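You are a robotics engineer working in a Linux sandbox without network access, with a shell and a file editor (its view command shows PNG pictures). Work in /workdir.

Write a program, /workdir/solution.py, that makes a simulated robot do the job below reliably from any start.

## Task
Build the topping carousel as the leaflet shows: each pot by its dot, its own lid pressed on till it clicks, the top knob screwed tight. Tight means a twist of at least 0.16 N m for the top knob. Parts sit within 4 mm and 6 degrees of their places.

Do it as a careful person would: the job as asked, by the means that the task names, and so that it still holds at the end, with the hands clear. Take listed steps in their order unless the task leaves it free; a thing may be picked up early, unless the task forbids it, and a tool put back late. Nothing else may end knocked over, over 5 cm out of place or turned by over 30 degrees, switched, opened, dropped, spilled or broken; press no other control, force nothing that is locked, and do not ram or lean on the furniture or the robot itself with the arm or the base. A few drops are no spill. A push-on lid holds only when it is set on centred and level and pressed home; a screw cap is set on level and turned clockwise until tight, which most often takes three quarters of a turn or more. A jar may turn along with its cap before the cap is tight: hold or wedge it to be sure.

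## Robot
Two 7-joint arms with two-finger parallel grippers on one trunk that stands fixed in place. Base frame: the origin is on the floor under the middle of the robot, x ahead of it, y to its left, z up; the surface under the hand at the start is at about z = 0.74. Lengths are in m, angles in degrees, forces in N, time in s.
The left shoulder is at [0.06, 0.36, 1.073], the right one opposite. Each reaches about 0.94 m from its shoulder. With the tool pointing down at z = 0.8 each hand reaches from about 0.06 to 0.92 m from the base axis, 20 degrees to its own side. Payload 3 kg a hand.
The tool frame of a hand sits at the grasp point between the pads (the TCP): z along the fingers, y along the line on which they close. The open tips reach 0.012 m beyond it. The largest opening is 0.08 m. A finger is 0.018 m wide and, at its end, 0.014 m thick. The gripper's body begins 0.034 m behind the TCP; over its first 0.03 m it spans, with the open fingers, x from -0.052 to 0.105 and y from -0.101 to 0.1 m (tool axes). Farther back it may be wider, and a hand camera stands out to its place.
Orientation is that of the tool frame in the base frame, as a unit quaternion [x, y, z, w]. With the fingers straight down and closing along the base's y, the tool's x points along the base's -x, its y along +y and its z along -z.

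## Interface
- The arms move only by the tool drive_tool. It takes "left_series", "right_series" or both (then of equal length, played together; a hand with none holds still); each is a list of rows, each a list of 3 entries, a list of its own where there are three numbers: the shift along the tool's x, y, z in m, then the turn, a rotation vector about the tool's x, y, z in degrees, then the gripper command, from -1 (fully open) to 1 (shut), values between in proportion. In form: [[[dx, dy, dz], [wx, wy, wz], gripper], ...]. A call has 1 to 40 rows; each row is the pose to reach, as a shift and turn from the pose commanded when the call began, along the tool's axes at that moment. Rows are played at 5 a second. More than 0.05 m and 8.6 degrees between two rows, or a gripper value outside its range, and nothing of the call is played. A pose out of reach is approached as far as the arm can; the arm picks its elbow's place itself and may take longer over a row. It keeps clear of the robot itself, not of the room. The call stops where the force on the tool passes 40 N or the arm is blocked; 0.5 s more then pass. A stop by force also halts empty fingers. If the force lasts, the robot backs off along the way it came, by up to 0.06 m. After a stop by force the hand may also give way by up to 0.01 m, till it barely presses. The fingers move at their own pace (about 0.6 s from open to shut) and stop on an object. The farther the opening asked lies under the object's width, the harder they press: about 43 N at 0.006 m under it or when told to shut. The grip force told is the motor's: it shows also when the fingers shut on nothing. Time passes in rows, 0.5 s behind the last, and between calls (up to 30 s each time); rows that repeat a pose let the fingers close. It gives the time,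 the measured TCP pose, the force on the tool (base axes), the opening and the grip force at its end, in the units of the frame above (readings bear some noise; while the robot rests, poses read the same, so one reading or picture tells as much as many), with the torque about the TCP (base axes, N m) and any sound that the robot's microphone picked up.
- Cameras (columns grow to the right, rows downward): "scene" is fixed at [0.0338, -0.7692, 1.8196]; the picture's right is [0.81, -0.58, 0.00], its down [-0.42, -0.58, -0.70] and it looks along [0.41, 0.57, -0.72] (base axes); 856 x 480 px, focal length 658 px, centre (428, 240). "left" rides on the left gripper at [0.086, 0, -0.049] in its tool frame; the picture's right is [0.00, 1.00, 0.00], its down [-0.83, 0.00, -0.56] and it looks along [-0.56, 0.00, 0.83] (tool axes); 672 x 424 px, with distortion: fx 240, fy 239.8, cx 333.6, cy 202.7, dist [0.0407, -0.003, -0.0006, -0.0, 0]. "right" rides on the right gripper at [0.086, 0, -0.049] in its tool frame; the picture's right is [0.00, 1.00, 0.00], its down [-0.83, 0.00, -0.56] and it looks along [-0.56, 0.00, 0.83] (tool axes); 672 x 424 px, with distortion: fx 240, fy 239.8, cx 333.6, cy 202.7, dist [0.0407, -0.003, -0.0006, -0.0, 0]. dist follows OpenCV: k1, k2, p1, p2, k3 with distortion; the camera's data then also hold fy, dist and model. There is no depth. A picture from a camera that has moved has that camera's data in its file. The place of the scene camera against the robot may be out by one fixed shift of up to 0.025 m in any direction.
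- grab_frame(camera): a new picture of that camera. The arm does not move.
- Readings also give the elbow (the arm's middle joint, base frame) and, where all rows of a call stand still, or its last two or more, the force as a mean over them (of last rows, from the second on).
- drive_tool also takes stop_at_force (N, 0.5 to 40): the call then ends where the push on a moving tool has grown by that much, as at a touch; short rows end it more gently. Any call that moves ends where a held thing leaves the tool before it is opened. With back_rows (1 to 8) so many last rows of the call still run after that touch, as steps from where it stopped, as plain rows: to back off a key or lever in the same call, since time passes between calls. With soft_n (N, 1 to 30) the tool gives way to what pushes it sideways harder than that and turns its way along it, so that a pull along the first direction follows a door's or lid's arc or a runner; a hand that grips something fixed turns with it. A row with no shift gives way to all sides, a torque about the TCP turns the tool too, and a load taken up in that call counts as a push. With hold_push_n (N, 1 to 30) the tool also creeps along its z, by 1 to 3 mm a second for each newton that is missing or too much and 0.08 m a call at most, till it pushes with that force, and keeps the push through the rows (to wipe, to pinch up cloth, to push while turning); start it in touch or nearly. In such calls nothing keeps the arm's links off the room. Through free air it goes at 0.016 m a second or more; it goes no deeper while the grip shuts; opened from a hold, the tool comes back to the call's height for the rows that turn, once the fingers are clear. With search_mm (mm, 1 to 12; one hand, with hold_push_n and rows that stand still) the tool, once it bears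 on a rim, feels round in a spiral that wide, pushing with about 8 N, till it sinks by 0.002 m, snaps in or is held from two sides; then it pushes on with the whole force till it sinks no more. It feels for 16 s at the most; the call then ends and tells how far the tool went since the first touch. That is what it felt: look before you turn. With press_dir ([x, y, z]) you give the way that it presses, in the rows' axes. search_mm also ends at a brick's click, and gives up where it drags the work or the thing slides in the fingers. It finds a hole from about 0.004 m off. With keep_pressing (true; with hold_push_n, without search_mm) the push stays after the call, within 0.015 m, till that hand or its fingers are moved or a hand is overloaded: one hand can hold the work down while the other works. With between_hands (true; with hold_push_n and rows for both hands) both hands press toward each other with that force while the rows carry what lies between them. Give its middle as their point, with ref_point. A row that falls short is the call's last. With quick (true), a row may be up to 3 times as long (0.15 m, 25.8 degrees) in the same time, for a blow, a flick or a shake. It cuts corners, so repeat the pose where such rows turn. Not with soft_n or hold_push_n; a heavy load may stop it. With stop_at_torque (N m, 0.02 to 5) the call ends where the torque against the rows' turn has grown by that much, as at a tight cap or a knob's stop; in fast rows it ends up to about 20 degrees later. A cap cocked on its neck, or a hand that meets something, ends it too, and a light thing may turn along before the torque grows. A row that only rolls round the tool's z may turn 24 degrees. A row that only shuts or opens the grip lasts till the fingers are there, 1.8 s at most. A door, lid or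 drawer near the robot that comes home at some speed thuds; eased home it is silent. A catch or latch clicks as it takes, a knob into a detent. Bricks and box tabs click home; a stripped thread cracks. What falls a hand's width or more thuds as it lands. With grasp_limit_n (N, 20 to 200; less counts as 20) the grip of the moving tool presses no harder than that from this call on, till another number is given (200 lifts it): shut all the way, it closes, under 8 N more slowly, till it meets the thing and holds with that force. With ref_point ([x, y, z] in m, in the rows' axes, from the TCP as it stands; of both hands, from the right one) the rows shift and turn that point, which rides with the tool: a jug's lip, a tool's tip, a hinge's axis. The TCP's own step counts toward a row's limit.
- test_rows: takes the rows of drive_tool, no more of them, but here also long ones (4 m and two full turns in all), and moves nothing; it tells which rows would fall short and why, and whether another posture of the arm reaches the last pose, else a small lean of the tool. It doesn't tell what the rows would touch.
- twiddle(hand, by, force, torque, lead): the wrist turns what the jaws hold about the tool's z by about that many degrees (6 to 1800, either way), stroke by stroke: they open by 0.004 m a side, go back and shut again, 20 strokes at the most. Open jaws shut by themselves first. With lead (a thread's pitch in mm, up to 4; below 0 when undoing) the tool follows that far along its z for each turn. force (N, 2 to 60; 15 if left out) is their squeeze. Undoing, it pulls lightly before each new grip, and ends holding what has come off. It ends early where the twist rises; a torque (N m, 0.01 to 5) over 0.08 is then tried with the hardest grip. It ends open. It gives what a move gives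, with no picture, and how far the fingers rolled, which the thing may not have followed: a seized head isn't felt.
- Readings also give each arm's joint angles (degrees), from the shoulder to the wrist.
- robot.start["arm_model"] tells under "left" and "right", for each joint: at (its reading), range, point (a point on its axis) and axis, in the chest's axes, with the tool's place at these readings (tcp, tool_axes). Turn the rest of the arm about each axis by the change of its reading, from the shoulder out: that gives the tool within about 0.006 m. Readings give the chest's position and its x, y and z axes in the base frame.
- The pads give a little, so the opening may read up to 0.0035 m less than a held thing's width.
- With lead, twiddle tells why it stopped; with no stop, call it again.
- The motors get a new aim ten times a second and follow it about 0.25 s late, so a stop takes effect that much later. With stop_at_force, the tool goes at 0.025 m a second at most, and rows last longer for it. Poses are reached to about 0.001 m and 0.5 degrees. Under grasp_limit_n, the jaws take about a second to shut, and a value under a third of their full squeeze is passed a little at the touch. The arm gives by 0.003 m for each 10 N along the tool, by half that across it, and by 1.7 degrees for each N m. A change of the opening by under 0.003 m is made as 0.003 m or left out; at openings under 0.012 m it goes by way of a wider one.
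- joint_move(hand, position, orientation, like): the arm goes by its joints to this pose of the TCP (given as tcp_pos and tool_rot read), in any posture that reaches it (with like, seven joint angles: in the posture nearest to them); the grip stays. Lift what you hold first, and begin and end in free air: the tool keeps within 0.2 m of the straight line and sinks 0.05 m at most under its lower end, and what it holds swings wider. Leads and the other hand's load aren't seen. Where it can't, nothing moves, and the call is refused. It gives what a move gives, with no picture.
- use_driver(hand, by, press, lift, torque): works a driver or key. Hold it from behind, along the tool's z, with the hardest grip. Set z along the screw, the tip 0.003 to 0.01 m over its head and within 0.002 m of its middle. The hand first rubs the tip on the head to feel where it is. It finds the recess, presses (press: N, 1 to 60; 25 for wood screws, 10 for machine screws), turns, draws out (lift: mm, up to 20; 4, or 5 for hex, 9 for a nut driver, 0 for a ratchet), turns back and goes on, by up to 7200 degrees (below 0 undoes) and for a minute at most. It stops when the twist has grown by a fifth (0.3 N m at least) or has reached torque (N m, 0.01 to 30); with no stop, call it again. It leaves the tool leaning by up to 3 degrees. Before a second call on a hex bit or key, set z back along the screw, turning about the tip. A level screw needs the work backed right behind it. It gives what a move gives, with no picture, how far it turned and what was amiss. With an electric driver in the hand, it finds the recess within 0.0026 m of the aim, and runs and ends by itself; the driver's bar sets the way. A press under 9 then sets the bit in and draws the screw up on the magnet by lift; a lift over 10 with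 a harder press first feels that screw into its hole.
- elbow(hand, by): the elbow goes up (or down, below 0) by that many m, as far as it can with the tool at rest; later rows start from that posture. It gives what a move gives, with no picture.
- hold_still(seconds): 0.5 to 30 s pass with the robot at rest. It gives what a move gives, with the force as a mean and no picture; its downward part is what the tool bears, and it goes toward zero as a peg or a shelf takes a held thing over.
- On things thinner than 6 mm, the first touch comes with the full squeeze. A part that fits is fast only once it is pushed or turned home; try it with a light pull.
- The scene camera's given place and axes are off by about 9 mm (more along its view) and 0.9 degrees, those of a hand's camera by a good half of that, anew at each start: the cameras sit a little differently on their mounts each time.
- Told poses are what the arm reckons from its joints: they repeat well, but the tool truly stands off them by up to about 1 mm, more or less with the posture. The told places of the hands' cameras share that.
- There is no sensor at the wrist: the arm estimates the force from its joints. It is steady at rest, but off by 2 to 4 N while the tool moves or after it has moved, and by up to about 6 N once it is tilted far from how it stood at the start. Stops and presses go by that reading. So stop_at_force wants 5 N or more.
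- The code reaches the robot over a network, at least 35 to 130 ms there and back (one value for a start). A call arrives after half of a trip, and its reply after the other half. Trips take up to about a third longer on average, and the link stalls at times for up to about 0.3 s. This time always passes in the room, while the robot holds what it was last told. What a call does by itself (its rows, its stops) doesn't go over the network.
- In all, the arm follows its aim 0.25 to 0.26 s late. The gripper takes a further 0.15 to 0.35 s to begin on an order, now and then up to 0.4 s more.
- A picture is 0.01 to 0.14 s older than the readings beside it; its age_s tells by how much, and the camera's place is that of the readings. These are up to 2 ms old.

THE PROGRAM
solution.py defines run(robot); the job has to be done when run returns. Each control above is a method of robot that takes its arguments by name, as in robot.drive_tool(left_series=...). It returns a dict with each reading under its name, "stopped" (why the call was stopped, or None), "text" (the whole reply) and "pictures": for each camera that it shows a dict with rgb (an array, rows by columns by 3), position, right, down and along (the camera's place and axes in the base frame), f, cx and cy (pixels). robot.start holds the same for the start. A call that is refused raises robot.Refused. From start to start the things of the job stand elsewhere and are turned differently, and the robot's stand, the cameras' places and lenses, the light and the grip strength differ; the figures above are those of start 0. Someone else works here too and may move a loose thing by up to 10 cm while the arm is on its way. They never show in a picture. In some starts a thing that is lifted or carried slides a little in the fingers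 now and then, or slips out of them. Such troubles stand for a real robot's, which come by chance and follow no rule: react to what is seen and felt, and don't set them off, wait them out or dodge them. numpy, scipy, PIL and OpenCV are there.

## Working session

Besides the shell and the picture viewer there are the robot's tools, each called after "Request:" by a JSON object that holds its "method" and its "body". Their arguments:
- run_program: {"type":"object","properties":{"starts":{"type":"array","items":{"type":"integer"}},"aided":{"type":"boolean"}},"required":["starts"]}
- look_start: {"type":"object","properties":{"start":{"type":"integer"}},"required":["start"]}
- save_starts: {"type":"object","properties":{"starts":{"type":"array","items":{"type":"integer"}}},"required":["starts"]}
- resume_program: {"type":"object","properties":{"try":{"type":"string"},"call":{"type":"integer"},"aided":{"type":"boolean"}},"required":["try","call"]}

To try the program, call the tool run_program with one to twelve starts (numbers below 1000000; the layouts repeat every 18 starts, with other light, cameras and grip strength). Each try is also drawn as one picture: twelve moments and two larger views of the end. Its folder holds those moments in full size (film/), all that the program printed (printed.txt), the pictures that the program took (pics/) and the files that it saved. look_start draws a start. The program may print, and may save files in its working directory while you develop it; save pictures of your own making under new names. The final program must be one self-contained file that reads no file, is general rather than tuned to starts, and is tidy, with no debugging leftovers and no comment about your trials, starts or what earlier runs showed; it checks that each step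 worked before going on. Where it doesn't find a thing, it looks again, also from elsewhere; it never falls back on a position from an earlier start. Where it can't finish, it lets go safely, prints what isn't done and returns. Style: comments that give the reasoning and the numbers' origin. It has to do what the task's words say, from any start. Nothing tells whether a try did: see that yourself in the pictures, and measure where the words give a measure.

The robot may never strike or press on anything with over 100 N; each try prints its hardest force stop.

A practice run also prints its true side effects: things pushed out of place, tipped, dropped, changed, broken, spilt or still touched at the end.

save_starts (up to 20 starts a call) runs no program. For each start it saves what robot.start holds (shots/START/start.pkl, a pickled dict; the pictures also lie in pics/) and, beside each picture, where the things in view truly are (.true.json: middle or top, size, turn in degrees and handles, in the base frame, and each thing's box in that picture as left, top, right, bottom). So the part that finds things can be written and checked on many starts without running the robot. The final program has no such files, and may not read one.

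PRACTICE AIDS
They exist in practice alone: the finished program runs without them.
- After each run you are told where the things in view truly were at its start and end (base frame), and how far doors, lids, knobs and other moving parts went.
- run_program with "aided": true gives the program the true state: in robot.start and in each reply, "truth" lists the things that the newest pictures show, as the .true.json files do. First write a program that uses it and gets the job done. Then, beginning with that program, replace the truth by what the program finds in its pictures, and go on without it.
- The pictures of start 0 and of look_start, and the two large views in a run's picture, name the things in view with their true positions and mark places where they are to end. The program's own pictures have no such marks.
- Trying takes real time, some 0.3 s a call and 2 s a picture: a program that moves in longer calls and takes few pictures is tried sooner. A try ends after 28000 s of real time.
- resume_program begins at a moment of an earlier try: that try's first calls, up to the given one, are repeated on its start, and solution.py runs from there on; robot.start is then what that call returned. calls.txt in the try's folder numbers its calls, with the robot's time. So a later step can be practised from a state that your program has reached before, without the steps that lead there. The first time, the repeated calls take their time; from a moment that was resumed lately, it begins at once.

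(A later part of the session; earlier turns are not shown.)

```bash
cd /workdir; cat dev/src/60_job.py
```

```text
# ---------------------------------------------------------------------------- the job

LOOK_HEIGHT = 1.1        # at this height the hand is clear of everything on the table
HOVER = 0.075            # from this far above a grip or seat the camera sees past the fingers
TRIES = 6

ORDER = ("ring", "turntable",
         *(f"{colour} {kind}" for kind in ("pot", "lid")
           for colour in ("yellow", "purple", "orange", "green", "white", "red")),
         "spacer", "tier", "knob", "green bottle", "red bottle")

# Pitches at which a part can be put in its place, best first. The spindle stands 0.155 m out of
# the foot, so for the low parts the hand leans and lets it pass between palm and camera.
PITCHES = {"ring": (-40,), "turntable": (-40,), "spacer": (-40,), "knob": (0,), "tier": (0, 15, 30),
           "pot": (0, -15, 15, 30), "lid": (0, -15, 15), "bottle": (0, 20, 35, 50)}
TABLE_PITCHES = (0, 20, 35, 50, -20)
SPINDLE_ROOM = 0.095     # so much of the spindle may stand above the TCP of the leaning hand

Grip = collections.namedtuple("Grip", "arm pitch yaw end_yaw")


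class Job:
    def __init__(self, robot):
        self.robot, self.table = robot, Table()
        self.arms = [Arm(robot, "left"), Arm(robot, "right")]
        self.failed = []                       # grips that went wrong with the present part
        self.came_from = []                    # where the held part stood, if on table or tray

    # ------------------------------------------------------------------------ getting about

    def park(self, arm):
        """Draw a hand back to its own side, out of the other arm's way."""
        if not arm.parked:
            left = arm.side == "left"
            self.travel(arm, (0.33, 0.47 if left else -0.55, 1.15), 0 if left else -20, 0)
            arm.parked = True

    def take_turn(self, arm):
        for other in self.arms:
            if other is not arm:
                self.park(other)

    def route(self, arm, start, goal):
        """The lowest way between two poses that clears everything, as its corners.

        A thing that slips then has the least way to fall.
        """
        load = (arm.held, arm.tcp[2] - arm.held.pos[2]) if arm.held else None
        width, skip = (arm.width, [arm.held]) if arm.held else (OPEN, [])
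        hub, side = (start + goal) / 2, arm.chain.sense
        inward = np.clip(side * bearing(hub[:3] - arm.chain.shoulder), -60, 0)
        hub[:2] = (arm.chain.shoulder + 0.47 * heading(side * inward))[:2]
        best = (-np.inf, None)
        # If the straight way fails, the hand does its turning in front of the shoulder.
        for vias in ([], [np.r_[hub[:3], start[3:]], np.r_[hub[:3], goal[3:]]]):
            for level in np.arange(min(start[2], goal[2], LOOK_HEIGHT), LOOK_HEIGHT + 0.06, 0.025):
                way = np.array([start, *vias, goal])
                way[:, 2] = np.maximum(way[:, 2], level)
                poses = np.vstack([np.linspace(a, b, int(max(abs(b - a) / [0.025, 0.025, 0.025, 12, 12])) + 2)
                                   for a, b in itertools.pairwise(way)])
                strain, gaps = self.table.judge(arm, poses, width, skip, load)
                reached = np.isfinite(strain)
                merit = gaps[reached].min(initial=0.05) - 0.045 * (~reached[1:-1]).any()
                if merit > best[0] + 0.002:
                    best = merit, way
                if merit > 0.02:
                    return way
        note("tight route", best[0])  # DBG
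        return best[1]

    def travel(self, arm, place, yaw, pitch, opening=None):
        start, goal = np.array([*arm.aim, *arm.angles()]), np.array([*place, yaw, pitch])
        for corner in [*self.route(arm, start, goal), goal]:
            if np.linalg.norm((corner - [*arm.aim, *arm.angles()]) / [1, 1, 1, 500, 500]) > 0.003:
                arm.move(corner[:3], *corner[3:], opening, step=0.03 if arm.held else 0.045, rest=1)

    def view_from(self, arm, eye, yaw, pitch):
        """Take a picture with the camera about there; a view cut short is still a view."""
        with contextlib.suppress(Trouble):
            self.travel(arm, eye - tool_rotation(yaw, pitch) @ arm.camera.eye_in_tool, yaw, pitch, OPEN)
        return arm.look()

    def view_of(self, arm, place, distance, yaw, pitch):
        """A picture with this place in its middle, from nearby if the arm can't get just there."""
        eye = place - distance * tool_rotation(yaw, pitch) @ arm.camera.axes_in_tool[:, 2]
        inward = -heading(bearing(eye - arm.chain.shoulder))
        eyes = eye + np.array([back * inward + rise * UP for rise in (0, 0.05, 0.1, 0.15)
                               for back in (0, 0.05, -0.05, 0.1, -0.1, 0.15, 0.2, 0.25, 0.3)])
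        tcps = eyes - tool_rotation(yaw, pitch) @ arm.camera.eye_in_tool
        strain, gaps = self.table.judge(arm, np.c_[tcps, [[yaw, pitch]] * len(tcps)], OPEN)
        cost = np.linalg.norm(eyes - eye, axis=1) + 0.03 * strain + (gaps < 0.04)
        return self.view_from(arm, eyes[cost.argmin()], yaw, pitch) if cost.min() < 1 else arm.look()

    # ------------------------------------------------------------------------ finding things

    def overview(self, arm):
        """Three pictures from high over the arm's half of the table. The fingers hide one
        side of each, so the camera faces three ways."""
        self.take_turn(arm)
        side = arm.chain.sense
        middle = 0.42 if side > 0 else -0.15
        return [self.view_from(arm, np.array([x, middle + side * y, z]), -side * yaw, pitch)
                for x, y, z, yaw, pitch in ((0.52, -0.02, 1.25, 0, -28), (0.62, 0.03, 1.22, 85, -25),
                                            (0.72, -0.1, 1.2, 160, -30))]

    def calibrate(self, arm, anchor):
        """Learn a camera's tint and seat from views of one large part, and return the views."""
        side, camera = arm.chain.sense, arm.camera
        for _ in range(3):
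            camera.forget()
            views = self.overview(arm)
            camera.balance(views)
            self.table.search(views, [anchor])
            if anchor.pos is None:
                continue
            # Close views at other leans tell the camera's shift from its turn.
            sight = anchor.pos + [0, 0 if side > 0 else -0.12, 0.02]
            views += [self.view_of(arm, sight + offset * heading(90 - side * yaw), distance, -side * yaw, pitch)
                      for offset, distance, yaw, pitch in ((0.04, 0.33, 130, -5), (-0.04, 0.3, 70, -38),
                                                           (0.05, 0.33, 30, 5), (-0.05, 0.3, -25, -20))]
            for reaches in ((12, 9, 6, 4), (3, 2, 1.5)):
                adjust(views, [anchor], (0.02, 0.02, 0.002, 0, 0, 5), (), reaches, camera)
            note("seat", arm.side, camera.shift * 1000, Rotation.from_matrix(camera.turn).as_rotvec(degrees=True), np.round([evidence([v], anchor)[0] for v in views], 2))  # DBG
            # If a view disagrees, the part was moved between the pictures.
            if all(evidence([view], anchor)[0] > 0.3 for view in views if anchor.in_plain_view(view, ())):
                camera.doubt = 0.003
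                for view in views:
                    view.refresh()
                return views
        raise Trouble(f"the {anchor.name} is not to be made out")

    def survey(self):
        """Look over the table with each hand, calibrate both cameras and find every part."""
        table, (left, right) = self.table, self.arms
        for arm in self.arms:
            arm.move(at_height(arm.aim, max(arm.aim[2], LOOK_HEIGHT)))
        views = self.calibrate(right, table["foot"]) + self.calibrate(left, table["turntable"])
        table.read_dots(views)
        table.first_yaw = table["turntable"].yaw
        table.read_room(views)
        table.search(views, [thing for thing in table.things if thing.pos is None])
        # With many flat parts on known levels in the fit, the cameras' seats come out better.
        for arm in self.arms:
            own = [view for view in views if view.camera is arm.camera]
            flat = [thing for thing in table.known() if thing.kind not in ("knob", "spacer", "bottle")
                    and min(apart(view.eye, thing.pos) for view in own) < 0.25]
            for thing in flat:
                thing.pos[2] = table.level(thing.pos)
            adjust(own, flat, (0.004, 0.004, 0, 0, 0, 5), table.known(), (2.5, 2, 1.5, 1.5), arm.camera)
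            arm.camera.doubt = 0.0005
            note("seat", arm.side, arm.camera.shift * 1000, Rotation.from_matrix(arm.camera.turn).as_rotvec(degrees=True))  # DBG

    def look_at(self, place, count=2):
        """Pictures of a place from two sides, by the nearer hand."""
        arm = min(self.arms, key=lambda arm: apart(arm.chain.shoulder, place))
        self.take_turn(arm)
        facing, side = bearing(place - arm.chain.shoulder), arm.chain.sense
        return [self.view_of(arm, at_height(place, TABLE_Z + 0.02), 0.36, facing - side * yaw, -15)
                for yaw in (0, 100)[:count]]

    def find(self, thing):
        """Look for a thing where it was last known, then over the whole table."""
        note("find", thing.name)  # DBG
        if thing.pos is not None:
            self.table.search(self.look_at(thing.pos), [thing])
        if thing.pos is None:
            self.table.search([view for arm in self.arms for view in self.overview(arm)], [thing])

    def refresh(self, wanted):
        """Before a step, find whatever has gone from its place."""
        for thing in self.table.things:
            if thing.doubted or thing is wanted and thing.pos is None:
                self.find(thing)
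                thing.doubted = False
        if wanted.pos is None:
            raise Trouble("it is nowhere to be seen")

    # ------------------------------------------------------------------------ choosing a grip

    def costs(self, arm, tcp, yaws, pitch, width, skip, hover):
        """For each yaw, how awkward it is to come down to a pose (infinite: impossible)."""
        poses = np.c_[np.tile(tcp, (len(yaws), 1)), yaws, np.full(len(yaws), pitch)]
        cost = np.zeros(len(yaws))
        for rise in (0, hover / 2, hover):
            open_ = np.isfinite(cost)
            if open_.any():
                strain, gaps = self.table.judge(arm, poses[open_] + [0, 0, rise, 0, 0], width, skip)
                cost[open_] += strain / 2 + np.where(gaps > 0.002, 4 * ramp(gaps, 0.014, 0) ** 2, np.inf)
        return cost

    def grips(self, thing, start, goal, pitches, turn=(0, YAW_STEP), hover=HOVER, skip=()):
        """Ways to take a thing at start and set it down at goal with one hand, best first."""
        yaws = np.arange(-230.0, 231, YAW_STEP)
        end_yaws = yaws + wrap(turn[0], YAW_STEP)
        turns = end_yaws - yaws[:, None]
        turning = np.where(abs(wrap(turns - turn[0], turn[1])) < 1, abs(turns) / 400, np.inf)
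        # Round the spindle, the camera should face the middle: it then sees the whole turntable.
        inward = self.table["foot"].pos - goal
        if 0.03 < np.hypot(*inward[:2]) < 0.1:
            turning += 0.7 * (1 - np.cos(np.radians(end_yaws - bearing(inward))))
        width, found = thing.shape.width + CLEARANCE, []
        for arm, (rank, pitch) in itertools.product(self.arms, enumerate(pitches)):
            lift = thing.shape.grip_at(pitch) * UP
            taking = self.costs(arm, start + lift, yaws, pitch, width, [thing], HOVER)
            if np.isinf(taking).all():
                continue
            setting = self.costs(arm, goal + lift, end_yaws, pitch, width, [thing, *skip], hover)
            for grip in self.failed:
                if (grip.arm, grip.pitch) == (arm, pitch):
                    taking += ramp(abs(yaws - grip.yaw), 50, 0)
                    setting += ramp(abs(end_yaws - grip.end_yaw), 20, 0) / 2
            total = taking[:, None] + setting + turning + 0.7 * rank + 0.3 * arm.parked
            for i in np.argsort(total.min(1))[:12:3]:
                if np.isfinite(total[i].min()):
                    found.append((total[i].min(), Grip(arm, pitch, yaws[i], end_yaws[total[i].argmin()])))
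        found.sort(key=lambda entry: entry[0])
        note("grips", thing.name, [(round(float(c), 2), g.arm.side, *np.round(g[1:]).tolist()) for c, g in found[:2]])  # DBG
        return [grip for cost, grip in found if cost < 8]

    def release_height(self, thing):
        """The lowest that a part's underside gets while it is held."""
        seat = self.table.seat(thing)[1]
        if thing.kind in ("ring", "turntable"):
            return max(seat[2], SPINDLE_TIP - SPINDLE_ROOM - thing.shape.grip_at(-40))
        return seat[2]

    def hover_height(self, thing):
        _, seat, mouth = self.table.seat(thing)
        return mouth + 0.025 if thing.kind in STACK else seat[2] + HOVER

    def grips_to_seat(self, thing, start):
        goal = at_height(self.table.seat(thing)[1], self.release_height(thing))
        return self.grips(thing, start, goal, PITCHES[thing.kind], self.table.turn_due(thing),
                          self.hover_height(thing) - goal[2],
                          [self.table["foot"]] if thing.kind in STACK else [])

    def move_aside(self, thing, onward):
        """Set a thing on a bare spot; with onward, one from which it can go to its seat."""
        middle = (thing.pos[1] + self.table["foot"].pos[1]) / 2 if onward else thing.pos[1]
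        for spot in self.table.free_spots(thing, (0.42, middle)):
            grips = self.grips(thing, thing.pos, spot, TABLE_PITCHES)
            if grips and (not onward or self.grips_to_seat(thing, spot)):
                self.pick(thing, grips[0])
                self.set_down(grips[0].arm, spot, grips[0].end_yaw)
                return True
        return False

    def choose_grip(self, thing):
        """If no hand can do the whole way, hand the thing on over the table; if it is
        hemmed in, move a tall neighbour first."""
        grips = self.grips_to_seat(thing, thing.pos)
        if not grips and self.move_aside(thing, onward=True):
            grips = self.grips_to_seat(thing, thing.pos)
        if not grips:
            spots = thing.pos, self.table.seat(thing)[1]
            near = [(min(apart(other.pos, spot) for spot in spots) - other.shape.height, other)
                    for other in self.table.known() if not other.done and other is not thing]
            for gap, other in sorted(near, key=lambda entry: entry[0]):
                if gap < 0.08 and self.move_aside(other, onward=False):
                    break
            raise Trouble("no hand could get at it")
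        return grips[0]

    # ------------------------------------------------------------------------ handling

    def pick(self, thing, grip):
        arm, table = grip.arm, self.table
        self.failed.append(grip)
        self.take_turn(arm)
        lift = thing.shape.grip_at(grip.pitch) * UP
        self.travel(arm, thing.pos + lift + HOVER * UP, grip.yaw, grip.pitch, thing.shape.width + CLEARANCE)
        # A second look follows with the fingertips just over the thing, as it may be moved meanwhile.
        close = thing.shape.height + 0.022
        for span, height in ((0.012, close), (0.004, lift[2])):
            view = arm.look()
            table.watch(view, [thing])
            if not table.confirm([view], thing, span):
                thing.doubted = True
            if any(other.doubted and apart(other.pos, thing.pos) < 0.25 for other in table.known()):
                raise Trouble("something has been moved")
            if arm.move(thing.pos + height * UP, step=0.005, rest=1, stop_at_force=7):
                thing.doubted = True
                raise Trouble("the hand met something on the way down")
        arm.move(opening=0, rest=3)
        if abs(arm.width - thing.shape.width) > 0.003:
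            thing.doubted = True
            raise Trouble("the fingers did not close on it")
        # The jaws centre it along their line.
        thing.pos = thing.pos + arm.tool[:, 1] * ((arm.tcp - thing.pos) @ arm.tool[:, 1])
        self.came_from = [thing.pos] if thing.pos[2] < TABLE_Z + 0.01 else []
        arm.take(thing)
        arm.rise(0.03)

    def remeasure(self, arm, view):
        """See how the held thing lies in the fingers, and return the pitch that sets it upright.

        It can only slide in the pads' plane and turn about the closing line. What it seems to be
        off along that line is the camera's error, which the seat in the same picture shares.
        """
        thing, (yaw, pitch) = arm.held, arm.angles()
        before = thing.pos, thing.rot
        align([view], thing, 0.0045, lifts=np.arange(-0.009, 0.004, 0.0015), step=0.0015)
        adjust([view], [thing], (0.004, 0.002, 0.004, 0, 5, 0), yaw=yaw)
        edges = evidence([view], thing)[0]
        lean = np.degrees(np.arcsin(thing.rot[:, 2] @ heading(yaw)))
        note("in hand", thing.name, ((thing.pos - before[0]) @ about_z(yaw) * 1000).round(1), "lean %.1f e %.2f" % (lean, edges))  # DBG
        if edges < 0.22 or abs(lean) > 12:
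            thing.pos, thing.rot = before
            raise Trouble("it does not lie in the fingers as it should")
        if abs(lean) < 2:                      # within the fit's scatter
            thing.rot, lean = about_z(thing.yaw), 0
        arm.take(thing)
        return pitch + lean

    def set_down(self, arm, spot, yaw):
        thing, pitch = arm.held, arm.angles()[1]
        self.travel(arm, arm.tcp_for(spot + HOVER * UP, tool_rotation(yaw, pitch)), yaw, pitch)
        self.table.watch(arm.look(), [thing])
        if not arm.lower(spot[2] + 0.012, step=0.005, force=7):
            arm.lower(spot[2] - 0.004)
        arm.let_go()
        thing.pos, thing.rot = at_height(thing.pos, spot[2]), about_z(thing.yaw)
        arm.rise(HOVER)
        thing.doubted = not self.table.confirm([arm.look()], thing, 0.012)

    def place(self, thing, grip):
        """Carry the held thing over its seat, measure both there, and put it in."""
        arm, table = grip.arm, self.table
        yaw, pitch = grip.end_yaw, grip.pitch
        for _ in range(3):
            guide, seat, _ = table.seat(thing)
            over = at_height(seat, self.hover_height(thing))
            self.travel(arm, arm.tcp_for(over, tool_rotation(yaw, pitch)), yaw, pitch)
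            view = arm.look()
            pitch = self.remeasure(arm, view)
            if thing.kind == "turntable":      # it hides the foot, last seen just before
                break
            if not table.confirm_base([view]):
                raise Trouble("the carousel is not where it was")
            if guide is not table.base() and not table.confirm([view], guide, 0.005):
                guide.done, guide.doubted = False, True
                raise Trouble(f"the {guide.name} is not in its place")
            if apart(table.seat(thing)[1], seat) < 0.012:
                break
        _, seat, mouth = table.seat(thing)
        if thing.kind == "tier":
            yaw += wrap(*table.turn_due(thing))
        if arm.move(arm.tcp_for(at_height(seat, mouth + 0.008), tool_rotation(yaw, pitch)), yaw, pitch,
                    step=0.005, rest=1, stop_at_force=7):
            raise Trouble("something is in the way")
        if thing.kind == "knob":
            self.screw_on(arm)
        else:
            if thing.kind in STACK:
                self.thread(arm, self.release_height(thing))
            else:
                self.sink(arm, seat, mouth)
            if thing.kind == "lid":
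                self.press(arm, seat)
            arm.let_go()
        thing.pos, thing.rot = seat, about_z(thing.yaw)

    def feel_for_bore(self, arm):
        arm.move(rest=1, hold_push_n=10, search_mm=4, press_dir=(-UP @ arm.aim_tool).tolist())

    def thread(self, arm, depth):
        """Slide the held part down the spindle. It may stand on the tip, and it may catch where
        the stud widens into the shaft, 0.013 m lower."""
        thing, past = arm.held, SPINDLE_TIP - 0.02
        for _ in range(3):
            if thing.pos[2] < past + 0.002 or not arm.lower(past):
                break
            self.feel_for_bore(arm)
        if thing.pos[2] > past + 0.002:
            raise Trouble("it did not go onto the spindle")
        for _ in range(4):                     # the bore has 0.3 mm of play and rubs on the way
            if thing.pos[2] > depth + 0.008:
                arm.lower(depth + 0.005, step=0.004, force=14)
        if thing.pos[2] > depth + 0.015:
            raise Trouble("it sticks on the spindle")
        if thing.pos[2] > depth + 0.001:
            arm.lower(depth - 0.002 * (thing.kind in ("spacer", "tier")))

    def sink(self, arm, seat, mouth):
        """Lower the held thing into its seat. If it lands on the rim, lift it and try a little
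        to the side: rubbing round would only spin the turntable."""
        thing = arm.held
        offsets = [np.zeros(3)] + [radius * heading(start + arm.angles()[0] + 90 * i)
                                   for radius, start in ((0.0018, 0), (0.003, 45)) for i in (0, 2, 1, 3)]
        for offset in offsets:
            if offset.any():
                arm.move(arm.tcp_for(at_height(seat + offset, mouth + 0.004)), step=0.003, rest=1)
            arm.lower(seat[2] - 0.004)
            if thing.pos[2] < (seat[2] + mouth) / 2:
                return
            arm.rise(0.005)
        raise Trouble("it did not go into its seat")

    def press(self, arm, seat):
        """Lids snap home between 14 and 20 N; a call is cut off at 40 N."""
        for force in (22, 12):
            if "snap" not in arm.heard:
                arm.lower(seat[2] - 0.016, step=0.001, force=force)
        if "snap" not in arm.heard:
            raise Trouble("it did not click")

    def screw_on(self, arm):
        """Set the knob on the stud and turn it till the twist is well over the 0.16 N m asked."""
        arm.lower(SPINDLE_TIP - 0.008, step=0.001, force=5)
        if arm.held.pos[2] > SPINDLE_TIP - 0.002:
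            self.feel_for_bore(arm)
        arm.held = None
        for _ in range(6):                     # the thread takes about seven turns
            reply = self.robot.twiddle(hand=arm.side, by=720, force=20, torque=0.25, lead=1.25)
            arm.read(reply)
            arm.aim, arm.aim_tool, arm.opening = arm.tcp, arm.tool, arm.width
            note("twiddle", arm.tcp, reply.get("fingers rolled"), reply["stopped"], reply.get("heard"))  # DBG
            if "torque" in str(reply["stopped"]):
                return
        raise Trouble("it did not come tight")

    def inspect(self, thing, arm):
        """Draw the hand up and see whether the thing sits where it belongs."""
        table = self.table
        arm.rise(max(HOVER, SPINDLE_TIP + 0.03 - arm.aim[2] if thing.kind in STACK else 0))
        view = arm.look()
        thing.done = True
        table.confirm_base([view])
        table.watch(view)
        seat = table.seat(thing)[1]
        found = table.confirm([view], thing, 0.006, (0.004, 0.004, 0.004, 4, 4, table.slack(thing)[5]),
                              lifts=np.arange(0, 0.012, 0.002))
        turn = wrap(*table.turn_due(thing)) if thing.kind == "tier" else 0
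        note("INSPECT", thing.name, found, ((thing.pos - seat) * 1000).round(1), "tilt %.1f turn %.1f" % (thing.tilt, turn))  # DBG
        if not found or np.linalg.norm(thing.pos - seat) > 0.005 or max(thing.tilt, abs(turn)) > 5:
            thing.done, thing.doubted = False, not found
            raise Trouble("it does not sit in its place")
        thing.pos, thing.rot = at_height(thing.pos, seat[2]), about_z(thing.yaw)

    def recover(self):
        """Leave both hands empty and raised, with whatever they held standing on the table."""
        for arm in self.arms:
            with contextlib.suppress(Trouble):
                if arm.held:
                    thing, (yaw, pitch) = arm.held, arm.angles()
                    arm.rise(max(0.02, self.hover_height(thing) - thing.pos[2]))
                    for spot in self.came_from + self.table.free_spots(thing, (0.42, thing.pos[1])):
                        yaws = yaw + np.arange(-180, 181, YAW_STEP)
                        cost = self.costs(arm, arm.tcp_for(spot), yaws, pitch, OPEN, [thing], HOVER)
                        if np.isfinite(cost).any():
                            self.set_down(arm, spot, yaws[np.argmin(cost + abs(yaws - yaw) / 200)])
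                            break
            with contextlib.suppress(Trouble):
                if not arm.held and not arm.parked:
                    arm.move(opening=min(OPEN, arm.width + CLEARANCE), rest=2)
                    arm.rise(max(0, 0.96 - arm.aim[2]))

    def build(self):
        self.survey()
        for thing in self.table.things:
            if thing.pos is None:
                self.find(thing)
        for name in ORDER:
            thing, self.failed = self.table[name], []
            for _ in range(TRIES):
                try:
                    note("=====", name)  # DBG
                    self.refresh(thing)
                    grip = self.choose_grip(thing)
                    self.pick(thing, grip)
                    grip.arm.heard = ""
                    self.place(thing, grip)
                    self.inspect(thing, grip.arm)
                    break
                except Trouble as trouble:
                    print(f"{name}: {trouble}")
                    note("TROUBLE", name, trouble)  # DBG
                    self.recover()
            if not thing.done:
                return


def run(robot):
    job = Job(robot)
    try:
        job.build()
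    except Trouble as trouble:
        print(trouble)
    for arm in job.arms:
        with contextlib.suppress(Trouble):
            job.park(arm)
    missing = [name for name in ORDER if not job.table[name].done]
    print("Not done: " + ", ".join(missing) if missing else "The carousel is built.")
    return job  # DBG
```

```bash
cd /workdir; cat dev/build.py dev/debug.py dev/lib.py dev/v.sh dev/t5.py; ls runs; ls shots; nproc; free -g
```

```text
import glob,sys,re
src=''.join(open(f).read() for f in sorted(glob.glob('/workdir/dev/src/[0-9]*.py')))
dev=src+open('/workdir/dev/debug.py').read()
open('/workdir/dev/built.py','w').write(dev)
if __name__=='__main__':
    final=''.join(l for l in src.splitlines(True) if '# DBG' not in l)
    open('/workdir/solution.py','w').write(final if 'final' in sys.argv else dev)
    compile(final,'f','exec'); print(len(final.splitlines()),'lines')


# ---- development only
import time as _time, pickle as _pickle, re as _re
_NOTES, _CALLS, _T = [], [], [0.0]
def note(*a):
    if isinstance(a[0], Arm):
        arm, r, goal, opt = a
        extra = [l for l in r['text'].split('\n') if not _re.match(r'(time_s|left_|right_|chest|head|stops so far|\w+ joints allow)', l)]
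        a = ('    mv', arm.side[0], 'goal', goal[:3].round(4), '%.0f/%.0f' % tuple(goal[3:]), 'err', ((arm.tcp - goal[:3]) * 1000).round(1), 'F', arm.force, 'w', arm.width, 'j', np.round(arm.joints).astype(int), ' '.join(f'{k[:9]}={v}' for k, v in opt.items() if k != 'press_dir'), '|'.join(extra).replace("the force on the tool changed by as much as was asked; the commanded pose now lies on the row's line, as far along as the tool got", 'touch')[:300])
    with np.printoptions(precision=4, suppress=True, linewidth=300):
        _NOTES.append('%3d %6.1f ' % (len(_CALLS), _T[0]) + ' '.join('%.4g' % x if isinstance(x, float) else str(x) for x in a))
class _Recorder:
    def __init__(s, robot):
        s.robot, s.start, s.Refused = robot, robot.start, robot.Refused
    def __getattr__(s, name):
        def call(**kw):
            r = getattr(s.robot, name)(**kw)
            _T[0] = r.get('time_s', _T[0])
            _CALLS.append((name, kw, {k: ({c: {a: b for a, b in p.items() if a != 'rgb'} for c, p in v.items()} if k == 'pictures' else v) for k, v in r.items()}))
            return r
        return call
_run = run
def run(robot):
    t0 = _time.process_time()
    try:
        return _run(_Recorder(robot))
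    finally:
        note('cpu', _time.process_time() - t0)
        if type(robot).__name__ != 'Replay':
            open('notes.txt', 'w').write('\n'.join(_NOTES) + '\n')
            _pickle.dump((robot.start, _CALLS), open('calls.pkl', 'wb'))
import glob,pickle,json,time,sys,os
sys.path.insert(0,'/workdir/dev')
import build
from built import *
import built
from geo import tile
np.set_printoptions(precision=4,suppress=True,linewidth=170)
def lview(l,cam): return View(l['pic'],cam,l['w'])
def show(v,things,others=(),scale=3,pad=25,full=False,gain=1.0):
    P=[t.outline(v,others)[0] for t in things]; P=np.vstack(P); H,W=v.image.shape[:2]
    uv=v.project(P) if len(P) else np.array([[0,0],[W,H]])
    lo=np.clip(uv.min(0)-pad,0,[W-10,H-10]).astype(int); hi=np.clip(uv.max(0)+pad,10,[W,H]).astype(int)
    if full: lo=np.array([0,0]); hi=np.array([W,H])
    im=np.clip(v.image*gain*(0.6+0.4*v.free[...,None]),0,255).astype(np.uint8)
    im=cv2.resize(im[lo[1]:hi[1],lo[0]:hi[0],::-1],None,fx=scale,fy=scale,interpolation=cv2.INTER_CUBIC)
    for q in (uv-lo+0.5)*scale-0.5: cv2.circle(im,(int(round(q[0])),int(round(q[1]))),1,(255,255,0),-1)
    return im[::-1,::-1].copy()
NAMES={'marble foot':'foot','bearing ring':'ring','turntable':'turntable','salsa pot':'red pot','sour cream pot':'white pot','guacamole pot':'green pot','cheese dip pot':'orange pot','pickled onion pot':'purple pot','sweet corn pot':'yellow pot','spacer column':'spacer','bottle tier':'tier','red sauce bottle':'red bottle','green sauce bottle':'green bottle'}
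def truth(lst): return {NAMES.get(t['name'],t['name']):np.array([t['centre'][0],t['centre'][1],t['foot_top_z'][0]]) for t in lst}

class End(Exception): pass
class Replay:
    replay=True
    class Refused(Exception): pass
    def __init__(s,d):
        s.d=d; s.start,s.calls=pickle.load(open(d+'/calls.pkl','rb')); s.i=0
        s.files=[f for f in sorted(glob.glob(d+'/pics/*.png'),key=lambda f:int(os.path.basename(f).split('_')[0])) if int(os.path.basename(f).split('_')[0])>0]
        s.pic={i:f for i,f in zip([i for i,c in enumerate(s.calls) if c[0]=='grab_frame'],s.files)}
    def picture(s,i):
        c=s.calls[i][1]['camera']; return dict(s.calls[i][2]['pictures'][c],rgb=cv2.imread(s.pic[i])[:,:,::-1].copy())
    def __getattr__(s,name):
        def call(**kw):
            if s.i>=len(s.calls) or s.calls[s.i][0]!=name: raise End(f'{s.i} {name}')
            r=dict(s.calls[s.i][2])
            if name=='grab_frame': r['pictures']={kw['camera']:s.picture(s.i)}
            s.i+=1; return r
        return call
# A stand-in that follows the rows exactly, to check the control flow without the simulator.
class Ideal:
    replay=True
    class Refused(Exception): pass
    def __init__(s,n):
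        s.start=pickle.load(open(f'/workdir/shots/{n}/start.pkl','rb')); s.state=dict(s.start)

def spy(d, calls, what=None):
    """Replay a run and draw the fits made at these call numbers."""
    R=Replay(d); built._NOTES.clear(); built._CALLS.clear(); shots=[]
    orig=built.evidence
    def ev(views,thing,others=()):
        r=orig(views,thing,others)
        if R.i in calls and sys._getframe(1).f_code.co_name in ('confirm','seen_in_hand') and (what is None or what in thing.name):
            im=show(views[0],[thing],others,scale=2 if thing.kind not in('turntable','foot') else 1,pad=18)
            cv2.putText(im,f'{R.i} {thing.name} {r[0]:.2f}',(2,12),0,0.45,(255,255,255),1); shots.append(im)
        if R.i>max(calls): raise End
        return r
    built.evidence=ev
    try: built.run(R)
    except End as e: print('end',e)
    finally: built.evidence=orig
    return shots
#!/bin/bash
# v.sh run from to
awk -v a=$2 -v b=$3 '$1>=a && $1<=b' /workdir/runs/$1/notes.txt | grep -v " trial " | sed 's/stop_at_f/f/; s/    mv / /; s/goal //; s/stopped in row \([0-9]*\) ([a-z]* hand): /<\1> /; s/  */ /g; s/\[ /[/g; s/ \]/]/g' | cut -c1-${4:-190}
from lib import *
import io,contextlib
out=[]
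for d in sys.argv[1:]:
    R=Replay(d); built._NOTES.clear(); job=built.run(R); T=job.table; f=T.floor
    n=int(d.split('start')[1])%18
    tr={}
    for j in glob.glob(f'/workdir/shots/{n}/**/*.true.json',recursive=True):
        L=json.load(open(j)); tr.update(truth(L if isinstance(L,list) else L['things']))
    print(d,[t.name for t in T.things if t.pos is None],{k:((T[k].pos-v)*1000).round(1).tolist() for k,v in tr.items() if T[k].pos is not None and np.linalg.norm(T[k].pos-v)>0.002})
    laid=[f.seen(v,v.image*v.camera.gain.astype(np.float32),TABLE_Z) for v in f.views]
    rgb=sum(i*w[...,None] for i,w in laid)/(sum(w for _,w in laid)+1e-3)[...,None]
    m=np.dstack([T.maps[1],T.maps[0],T.bare*0.5+T.open_top*0.2])*255; print([l for l in built._NOTES if 'room' in l or 'leaflet' in l or 'seat' in l][-4:])
    im=np.hstack([rgb,m]).clip(0,255).astype(np.uint8)[::-1,::-1,::-1]
    out.append(im)
cv2.imwrite('m.png',cv2.resize(np.vstack(out),None,fx=1.3,fy=1.3))
002_start1
003_start0
004_start0
005_start0
006_start0
007_start0
008_start0
009_start0
010_start0
011_start0
011_start1
011_start2
011_start3
011_start4
011_start5
012_start0
012_start1
012_start2
012_start3
012_start4
012_start5
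013_start4
013_start6
013_start7
013_start8
014_start0
014_start4
015_start0
015_start5
015_start7
015_start8
0
1
10
11
12
13
14
15
16
17
2
3
4
5
6
7
8
9
2
               total        used        free      shared  buff/cache   available
Mem:               3           0           3           0           0           3
Swap:              0           0           0
```

View /workdir/start0/pics/000_scene.png

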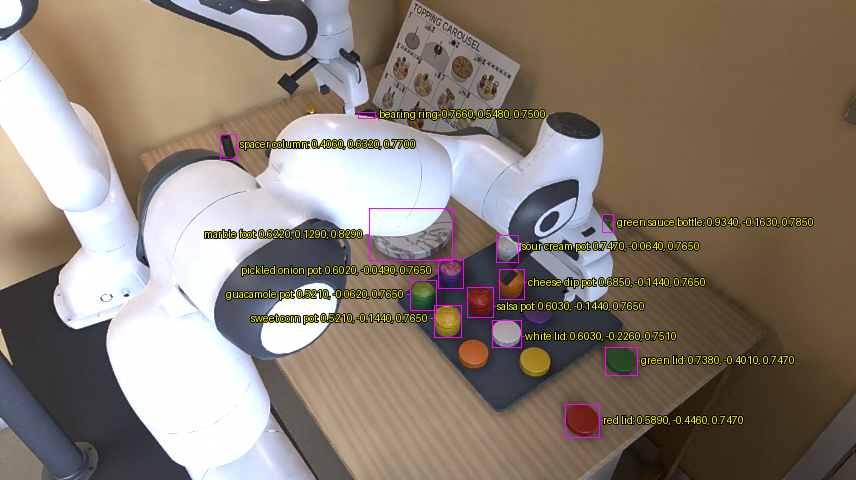

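```bash
cd /workdir; ls runs/015_start0; for r in 015_start0 015_start5 015_start7 015_start8; do echo == $r; cat runs/$r/printed.txt | head -20; grep -c . runs/$r/notes.txt; tail -1 runs/$r/notes.txt; done; dev/v.sh 014_start4 60 130 170
```

```text
calls.pkl
calls.txt
film
film.png
notes.txt
pics
printed.txt
solution.py
== 015_start0
yellow pot: it slipped out of the fingers
green lid: a pose was out of reach
green lid: a pose was out of reach
green lid: a pose was out of reach
green lid: a pose was out of reach
white lid: a pose was out of reach
white lid: a pose was out of reach
white lid: a pose was out of reach
white lid: a pose was out of reach
white lid: a pose was out of reach
white lid: a pose was out of reach
Not done: white lid, red lid, spacer, tier, knob, green bottle, red bottle
731
456  834.5 cpu 33.1
== 015_start5
red lid: something has been moved
spacer: it does not sit in its place
spacer: no hand could get at it
spacer: no hand could get at it
spacer: no hand could get at it
spacer: no hand could get at it
spacer: no hand could get at it
Not done: spacer, tier, knob, green bottle, red bottle
656
338  638.1 cpu 33.16
== 015_start7
purple pot: something has been moved
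green lid: it slipped out of the fingers
green lid: no hand could get at it
green lid: it did not click
green lid: it did not click
green lid: it did not go into its seat
green lid: it did not go into its seat
Not done: green lid, white lid, red lid, spacer, tier, knob, green bottle, red bottle
715
433  800.8 cpu 31.21
== 015_start8
red pot: something has been moved
red lid: a pose was out of reach
red lid: a pose was out of reach
red lid: a pose was out of reach
red lid: a pose was out of reach
red lid: it slipped out of the fingers
knob: no hand could get at it
knob: no hand could get at it
knob: no hand could get at it
knob: no hand could get at it
knob: no hand could get at it
knob: no hand could get at it
Not done: knob, green bottle, red bottle
826
470  851.6 cpu 36.17
 60 107.9 l [0.595 0.2897 0.8066] 70/-40 err [0.4 0.3 0.] F [-1.5 0.7 -3.3] w 0.0335 j [24 37 -29 113 59 70 27] 
 61 110.0 l [0.5951 0.2897 0.9816] 70/-40 err [0.1 -0. 0.1] F [0.8 -0.4 -1.5] w 0.0335 j [29 17 -36 114 46 79 42] 
 62 112.8 l [0.6329 0.0003 0.9816] 70/-40 err [-0. -0.4 0.4] F [-1.1 -0.7 -2.6] w 0.0335 j [42 30 -23 96 57 68 64] 
 63 113.8 l [0.6329 0.0003 0.9771] 70/-40 err [0.1 -0.2 -0.1] F [0.3 0.4 -2.2] w 0.0335 j [42 30 -23 97 57 68 63] 
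 64 113.8 in hand turntable [0.1 0. -0.1] lean 0.1 e 0.79
 65 115.6 l [0.6329 0.0003 0.9601] 70/-40 err [0. 0.6 0.1] F [-2.3 -1. -1.7] w 0.0335 j [42 31 -22 97 58 67 62] f=7 
 66 119.9 l [0.6329 0.0004 0.9321] 70/-40 err [-0.2 -0.1 5.] F [-1.1 0.6 -2.7] w 0.0335 j [41 33 -21 97 59 65 60] f=6 <19> touch
 67 132.5 l [0.6329 0.0004 0.9371] 70/-40 err [-0.4 0.1 -79.4] F [-1. 0.4 -2.2] w 0.0335 j [39 41 -18 96 63 61 54] hold_push=10 search_mm=4 
 68 134.2 l [0.6325 0.0005 0.8296] 70/-40 err [0.3 0. 15.7] F [-1.5 -0.1 -2.7] w 0.0335 j [39 42 -18 96 64 60 53] f=8 <5> touch
 69 135.8 l [0.6325 0.0005 0.8296] 70/-40 err [0. 0.2 1.6] F [-1.2 1.4 -3.9] w 0.0335 j [38 44 -17 95 64 60 52] f=8 <4> touch
 70 136.9 l [0.6325 0.0005 0.8246] 70/-40 err [0.1 0.2 6.4] F [-2. 0.6 -3.1] w 0.0335 j [38 44 -17 95 64 60 52] f=6 <2> touch
 70 136.9 TROUBLE turntable it sticks on the spindle
 71 138.9 l [0.6325 0.0005 0.9771] 70/-40 err [-0.1 -0.2 0.1] F [-1.5 0.2 -2.6] w 0.0335 j [39 29 -19 97 55 67 64] 
 72 142.2 l [0.4003 0.2099 0.9731] -10/-40 err [-0.5 -1.1 -0.3] F [1.7 1.4 -3.5] w 0.0335 j [40 2 -20 130 8 87 7] 
 73 144.0 l [0.4003 0.2099 0.8481] -10/-40 err [-0.7 -1.2 -1.] F [-0.6 0.9 -3.7] w 0.0335 j [41 18 -20 133 13 71 1] 
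 75 147.3 l [0.4002 0.2098 0.7851] -10/-40 err [-0.7 -1.2 -0.1] F [0.2 0.9 -2.5] w 0.0335 j [39 27 -17 132 16 64 -2] f=7 
 76 149.2 l [0.4001 0.2096 0.7691] -10/-40 err [-0.3 -1.1 10.3] F [-0.1 -0.7 -1.] w 0.0335 j [39 28 -17 132 17 63 -2] f=6 <6> touch
 77 150.8 l [0.4001 0.2096 0.7794] -10/-40 err [-0.2 -1. -0.1] F [0.3 -0.3 1.2] w 0.0497 j [39 28 -17 132 17 63 -2] 
 78 152.2 l [0.4001 0.2094 0.8544] -10/-40 err [-0.3 -0.4 -0.8] F [1.3 1.8 -0.3] w 0.0497 j [40 16 -19 133 12 71 2] 
 79 152.2 confirm turntable [0.4009 0.2086 0.7413] [1.2 -0.1 1.3] yaw 13.3 tilt 0.0 e 0.61 c 0.93
 80 153.9 l [0.4 0.2094 0.8543] -10/-40 err [-0.1 -0.5 -0.8] F [1. 1.2 0.2] w 0.0655 j [40 16 -19 133 12 71 2] 
 81 155.7 l [0.4 0.2093 0.96] -10/-40 err [-0.2 -0.1 -0.2] F [-0.2 0.9 -0.5] w 0.0655 j [39 3 -19 131 7 85 6] 
 81 155.7 ===== turntable
 81 155.7 grips turntable [(0.3, 'right', -40.0, -40.0, -40.0), (0.3, 'right', -40.0, -30.0, -30.0)]
 82 158.3 l [0.33 0.47 1.15] 0/0 err [-0.2 -0.4 -0.8] F [-1. -0.8 0.4] w 0.0655 j [17 -58 -27 148 -23 87 3] 
 83 163.0 r [0.4009 0.2086 0.8488] -40/-40 err [-1.2 0.8 1.1] F [-2.3 -0.8 -0.8] w 0.0499 j [22 44 34 101 25 44 69] 
 84 163.0 confirm turntable [0.4002 0.2077 0.742] [-0.7 -0.9 0.7] yaw 13.2 tilt 0.0 e 0.63 c 0.89
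 85 165.8 r [0.4002 0.2077 0.804] -40/-40 err [-1.1 0.3 1.2] F [-0.6 -0.1 1.1] w 0.0499 j [23 49 32 100 25 41 67] f=7 
 86 165.8 confirm turntable [0.4003 0.2073 0.7423] [0.1 -0.4 0.3] yaw 13.5 tilt 0.0 e 0.56 c 0.89
 87 167.9 r [0.4003 0.2073 0.7748] -40/-40 err [-0.7 0.5 1.1] F [-2. 0.4 0.8] w 0.0499 j [24 53 32 98 25 40 65] f=7 
 88 169.7 r [0.4002 0.2074 0.775] -40/-40 err [-0.4 0.5 0.9] F [-0.9 -0.1 -1.7] w 0.0338 j [24 53 32 99 25 39 65] 
 89 169.7 in hand turntable [-0.3 0. 0.4] lean -0.8 e 0.51
 90 171.0 r [0.4001 0.2075 0.8051] -40/-40 err [-0.3 0.6 0.2] F [-0.7 1.3 -3.8] w 0.0335 j [24 49 32 100 25 41 67] 
 91 173.1 r [0.4001 0.2076 0.9801] -40/-40 err [0. 0.4 0.9] F [-0.7 0.9 -3.6] w 0.0335 j [20 31 36 101 28 56 75] 
 92 176.1 r [0.6322 0.0004 0.9801] -40/-40 err [-0.4 -0.2 -0.5] F [-1.6 1.9 -4.1] w 0.0335 j [4 42 27 77 19 81 61] 
 93 176.1 in hand turntable [-0.1 -0. 2.8] lean -0.3 e 0.46
 93 176.1 slid turntable [1.3592 -0.0046 -1.9533] [-0.0057 0.4602 0.0048]
 94 178.1 r [0.6318 0.0007 0.9582] -40/-40 err [-0. 0.3 -1.] F [-0.9 -0.5 -3.4] w 0.0335 j [4 43 26 79 18 79 60] f=7 
 95 182.4 r [0.6318 0.0008 0.9302] -40/-40 err [-0.4 -0.6 5.] F [-1.2 -0.4 -4.2] w 0.0335 j [4 45 26 79 18 77 59] f=6 <19> touch
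 96 191.2 r [0.6318 0.0008 0.9352] -40/-40 err [-0. -2.1 -80.] F [-1.3 1.5 -3.9] w 0.0335 j [5 52 25 79 18 72 55] hold_push=10 search_mm=4 the right tool went since the f
 97 193.2 r [0.6318 -0.0013 0.8278] -40/-41 err [0.1 0.5 0.7] F [0.4 1. -3.9] w 0.0335 j [6 55 24 77 18 71 54] f=8 
 98 194.6 r [0.6318 -0.0012 0.8228] -40/-41 err [0.1 0.3 -0.2] F [0. -0.9 -4.7] w 0.0335 j [6 56 24 77 18 71 54] f=6 
 99 196.2 r [0.6318 -0.0012 0.8227] -40/-41 err [0.2 0.2 0.1] F [-0.4 0.6 -1.8] w 0.0494 j [6 56 24 78 18 70 54] 
100 198.2 r [0.6319 -0.0011 0.949] -40/-41 err [0.7 -0.1 -0.1] F [0. 0.2 -1.5] w 0.0494 j [4 45 26 78 20 80 59] 
101 198.2 confirm turntable [0.6322 -0.0012 0.776] [-0.6 -1.1 0.] yaw 11.8 tilt 0.0 e 0.78 c 0.95
101 198.2 dots [5.3 0. 0. 0. 0. 0.]
101 198.2 confirm turntable [0.6321 -0.001 0.7768] [-0.1 0.1 0.8] yaw 11.8 tilt 0.1 e 0.78 c 0.95
101 198.2 INSPECT turntable True [-0.1 0.1 0.8] tilt 0.1 turn 0.0
101 198.2 ===== yellow pot
101 198.2 grips yellow pot [(0.35, 'left', 0.0, -40.0, -40.0), (0.43, 'left', 0.0, -10.0, -40.0)]
102 200.2 r [0.632 -0.0012 0.999] -40/-41 err [0.5 -0.3 0.4] F [-0.4 0.7 -0.4] w 0.0494 j [4 42 26 75 20 85 61] 
103 204.1 r [0.33 -0.55 1.15] -20/0 err [-1. 0.2 -0.5] F [0. -0.8 -0.5] w 0.0494 j [-26 -42 -7 145 -5 77 -10] 
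104 208.2 l [0.4367 -0.1855 0.849] -40/0 err [-2.3 -1. 0.] F [-1.4 0.2 0.5] w 0.0655 j [56 36 -1 101 1 43 15] 
105 208.2 confirm yellow pot [0.4405 -0.1843 0.7394] [3.8 1.3 -0.6] yaw 0.0 tilt 0.0 e 0.68 c 0.93
106 211.0 l [0.4405 -0.1843 0.8044] -40/-0 err [-1.4 -0.3 0.1] F [-0.8 1. 1.6] w 0.0655 j [56 41 -1 100 1 39 14] f=7 
107 211.0 confirm yellow pot [0.4403 -0.1843 0.7398] [-0.2 -0.1 0.4] yaw 0.0 tilt 0.0 e 0.66 c 0.91
108 213.3 l [0.4403 -0.1843 0.7738] -40/-0 err [-1.4 -0.5 -0.2] F [-1.3 1.3 0.1] w 0.0655 j [56 45 -1 99 1 36 14] f=7 
109 215.3 l [0.4401 -0.1844 0.7738] -40/-0 err [-1.2 -0.4 0.] F [-1.2 1.3 0.2] w 0.0502 j [56 45 -1 99 1 36 14] 
110 215.3 in hand yellow pot [1.9 0. -0.3] lean -1.2 e 0.49
111 216.7 l [0.4399 -0.1845 0.8038] -40/-0 err [-1. -0.3 -0.3] F [0.5 -0.7 -1.] w 0.0502 j [56 41 0 100 1 39 15] 
112 218.1 l [0.4397 -0.1845 0.8788] -40/-0 err [-0.8 -0.4 -0.2] F [-0.2 0.8 0.2] w 0.0502 j [55 33 0 101 0 46 15] 
113 220.9 l [0.5735 0.0643 0.8895] -40/0 err [-0.2 -0. 0.] F [-0.6 0.9 -0.6] w 0.0502 j [37 22 -7 118 4 41 -12] 
114 220.9 in hand yellow pot [0.7 0. -0.2] lean 0.0 e 0.55
114 220.9 slid yellow pot [1.2549 -0.0022 -0.0811] [-0.0001 1.0832 -0.0058]
114 220.9 confirm turntable [0.6323 -0.0001 0.776] [0.2 0.9 0.] yaw 11.8 tilt 0.0 e 0.75 c 0.93
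114 220.9 dots [1. 0. 0. 0. 0. 0.]
115 224.2 l [0.5742 0.0649 0.8319] -40/1 err [-0.8 -0.7 -0.1] F [-0.6 1.6 1.1] w 0.0502 j [36 28 -6 119 5 33 -13] f=7 
116 227.8 l [0.5741 0.0648 0.8104] -40/1 err [0.2 -0.8 2.4] F [-1.7 0.1 4.8] w 0.0502 j [35 31 -5 118 5 30 -14] f=6 
117 229.7 l [0.5741 0.0647 0.8107] -40/1 err [0.2 -0.7 2.] F [0.4 -1. 1.2] w 0.066 j [35 31 -5 118 5 30 -14] 
118 231.0 l [0.5741 0.0646 0.886] -40/1 err [-0.4 -0.5 -0.3] F [-1.7 0.2 -1.] w 0.066 j [35 22 -6 119 4 38 -13] 
119 231.0 confirm turntable [0.6326 -0.0001 0.776] [0.3 0. -0.] yaw 11.6 tilt 0.0 e 0.71 c 0.95
119 231.0 dots [4. 0. 0. 0. 0. 0.]
119 231.0 confirm yellow pot [0.5756 0.0637 0.7801] [0.7 -1.3 -0.4] yaw -0.3 tilt 0.1 e 0.65 c 0.93
119 231.0 INSPECT yellow pot True [0.7 -1.3 -0.4] tilt 0.1 turn 0.0
119 231.0 ===== purple pot
119 231.0 grips purple pot [(0.09, 'left', 0.0, -130.0, -120.0), (1.01, 'right', 0.0, 50.0, 200.0)]
120 233.3 l [0.5741 0.0645 0.953] -40/1 err [-0.3 -0. 0.2] F [-0.4 0.9 1.] w 0.066 j [35 15 -6 117 2 46 -12] 
121 236.7 l [0.6022 -0.1619 0.953] -130/0 err [-0.2 0.1 -0.5] F [-2. 0.4 0.6] w 0.066 j [36 45 12 69 -9 66 -82] 
122 238.1 l [0.6022 -0.1619 0.853] -130/0 err [0.4 0.1 -1.] F [-1.4 0. 1.3] w 0.066 j [37 52 9 72 -9 57 -82] 
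123 238.1 doubt white pot (np.float64(0.34595615181612754), np.float64(0.043813696929386685))
123 238.1 confirm purple pot [0.6033 -0.1616 0.7434] [1.2 0.3 -0.6] yaw 0.0 tilt 0.0 e 0.46 c 0.90
123 238.1 TROUBLE purple pot something has been moved
124 239.8 l [0.6022 -0.1619 0.8528] -130/-0 err [0.4 -0. -0.3] F [-0.7 0.3 0.8] w 0.0801 j [37 52 10 72 -9 57 -82] 
125 241.6 l [0.6023 -0.1619 0.96] -130/-0 err [-0.2 0.2 0.3] F [-2. -0.1 0.7] w 0.0801 j [37 44 11 69 -8 67 -82] 
125 241.6 ===== purple pot
125 241.6 find white pot
126 247.0 l [0.33 0.47 1.15] 0/0 err [-1. 0.9 -0.9] F [-1.8 1.1 0.1] w 0.0801 j [-5 -52 -12 150 -10 81 -11] 
127 250.2 r [0.6643 -0.1809 1.0313] 17/-15 err [-0.1 0.1 -0.5] F [-1.4 0.8 -1.1] w 0.0796 j [2 27 18 86 -8 83 4] 
129 254.1 r [0.7307 -0.2101 1.0313] 117/-15 err [0.3 -0.4 0.1] F [-1.1 -0.7 0.6] w 0.0796 j [-8 28 29 90 -31 66 -85] 
130 254.1 found white pot [0.7096 -0.168 0.7443] 6.535e-17 0.7366
130 254.1 grips purple pot [(0.71, 'right', 0.0, 50.0, 200.0), (1.43, 'left', 0.0, -120.0, -140.0)]
```

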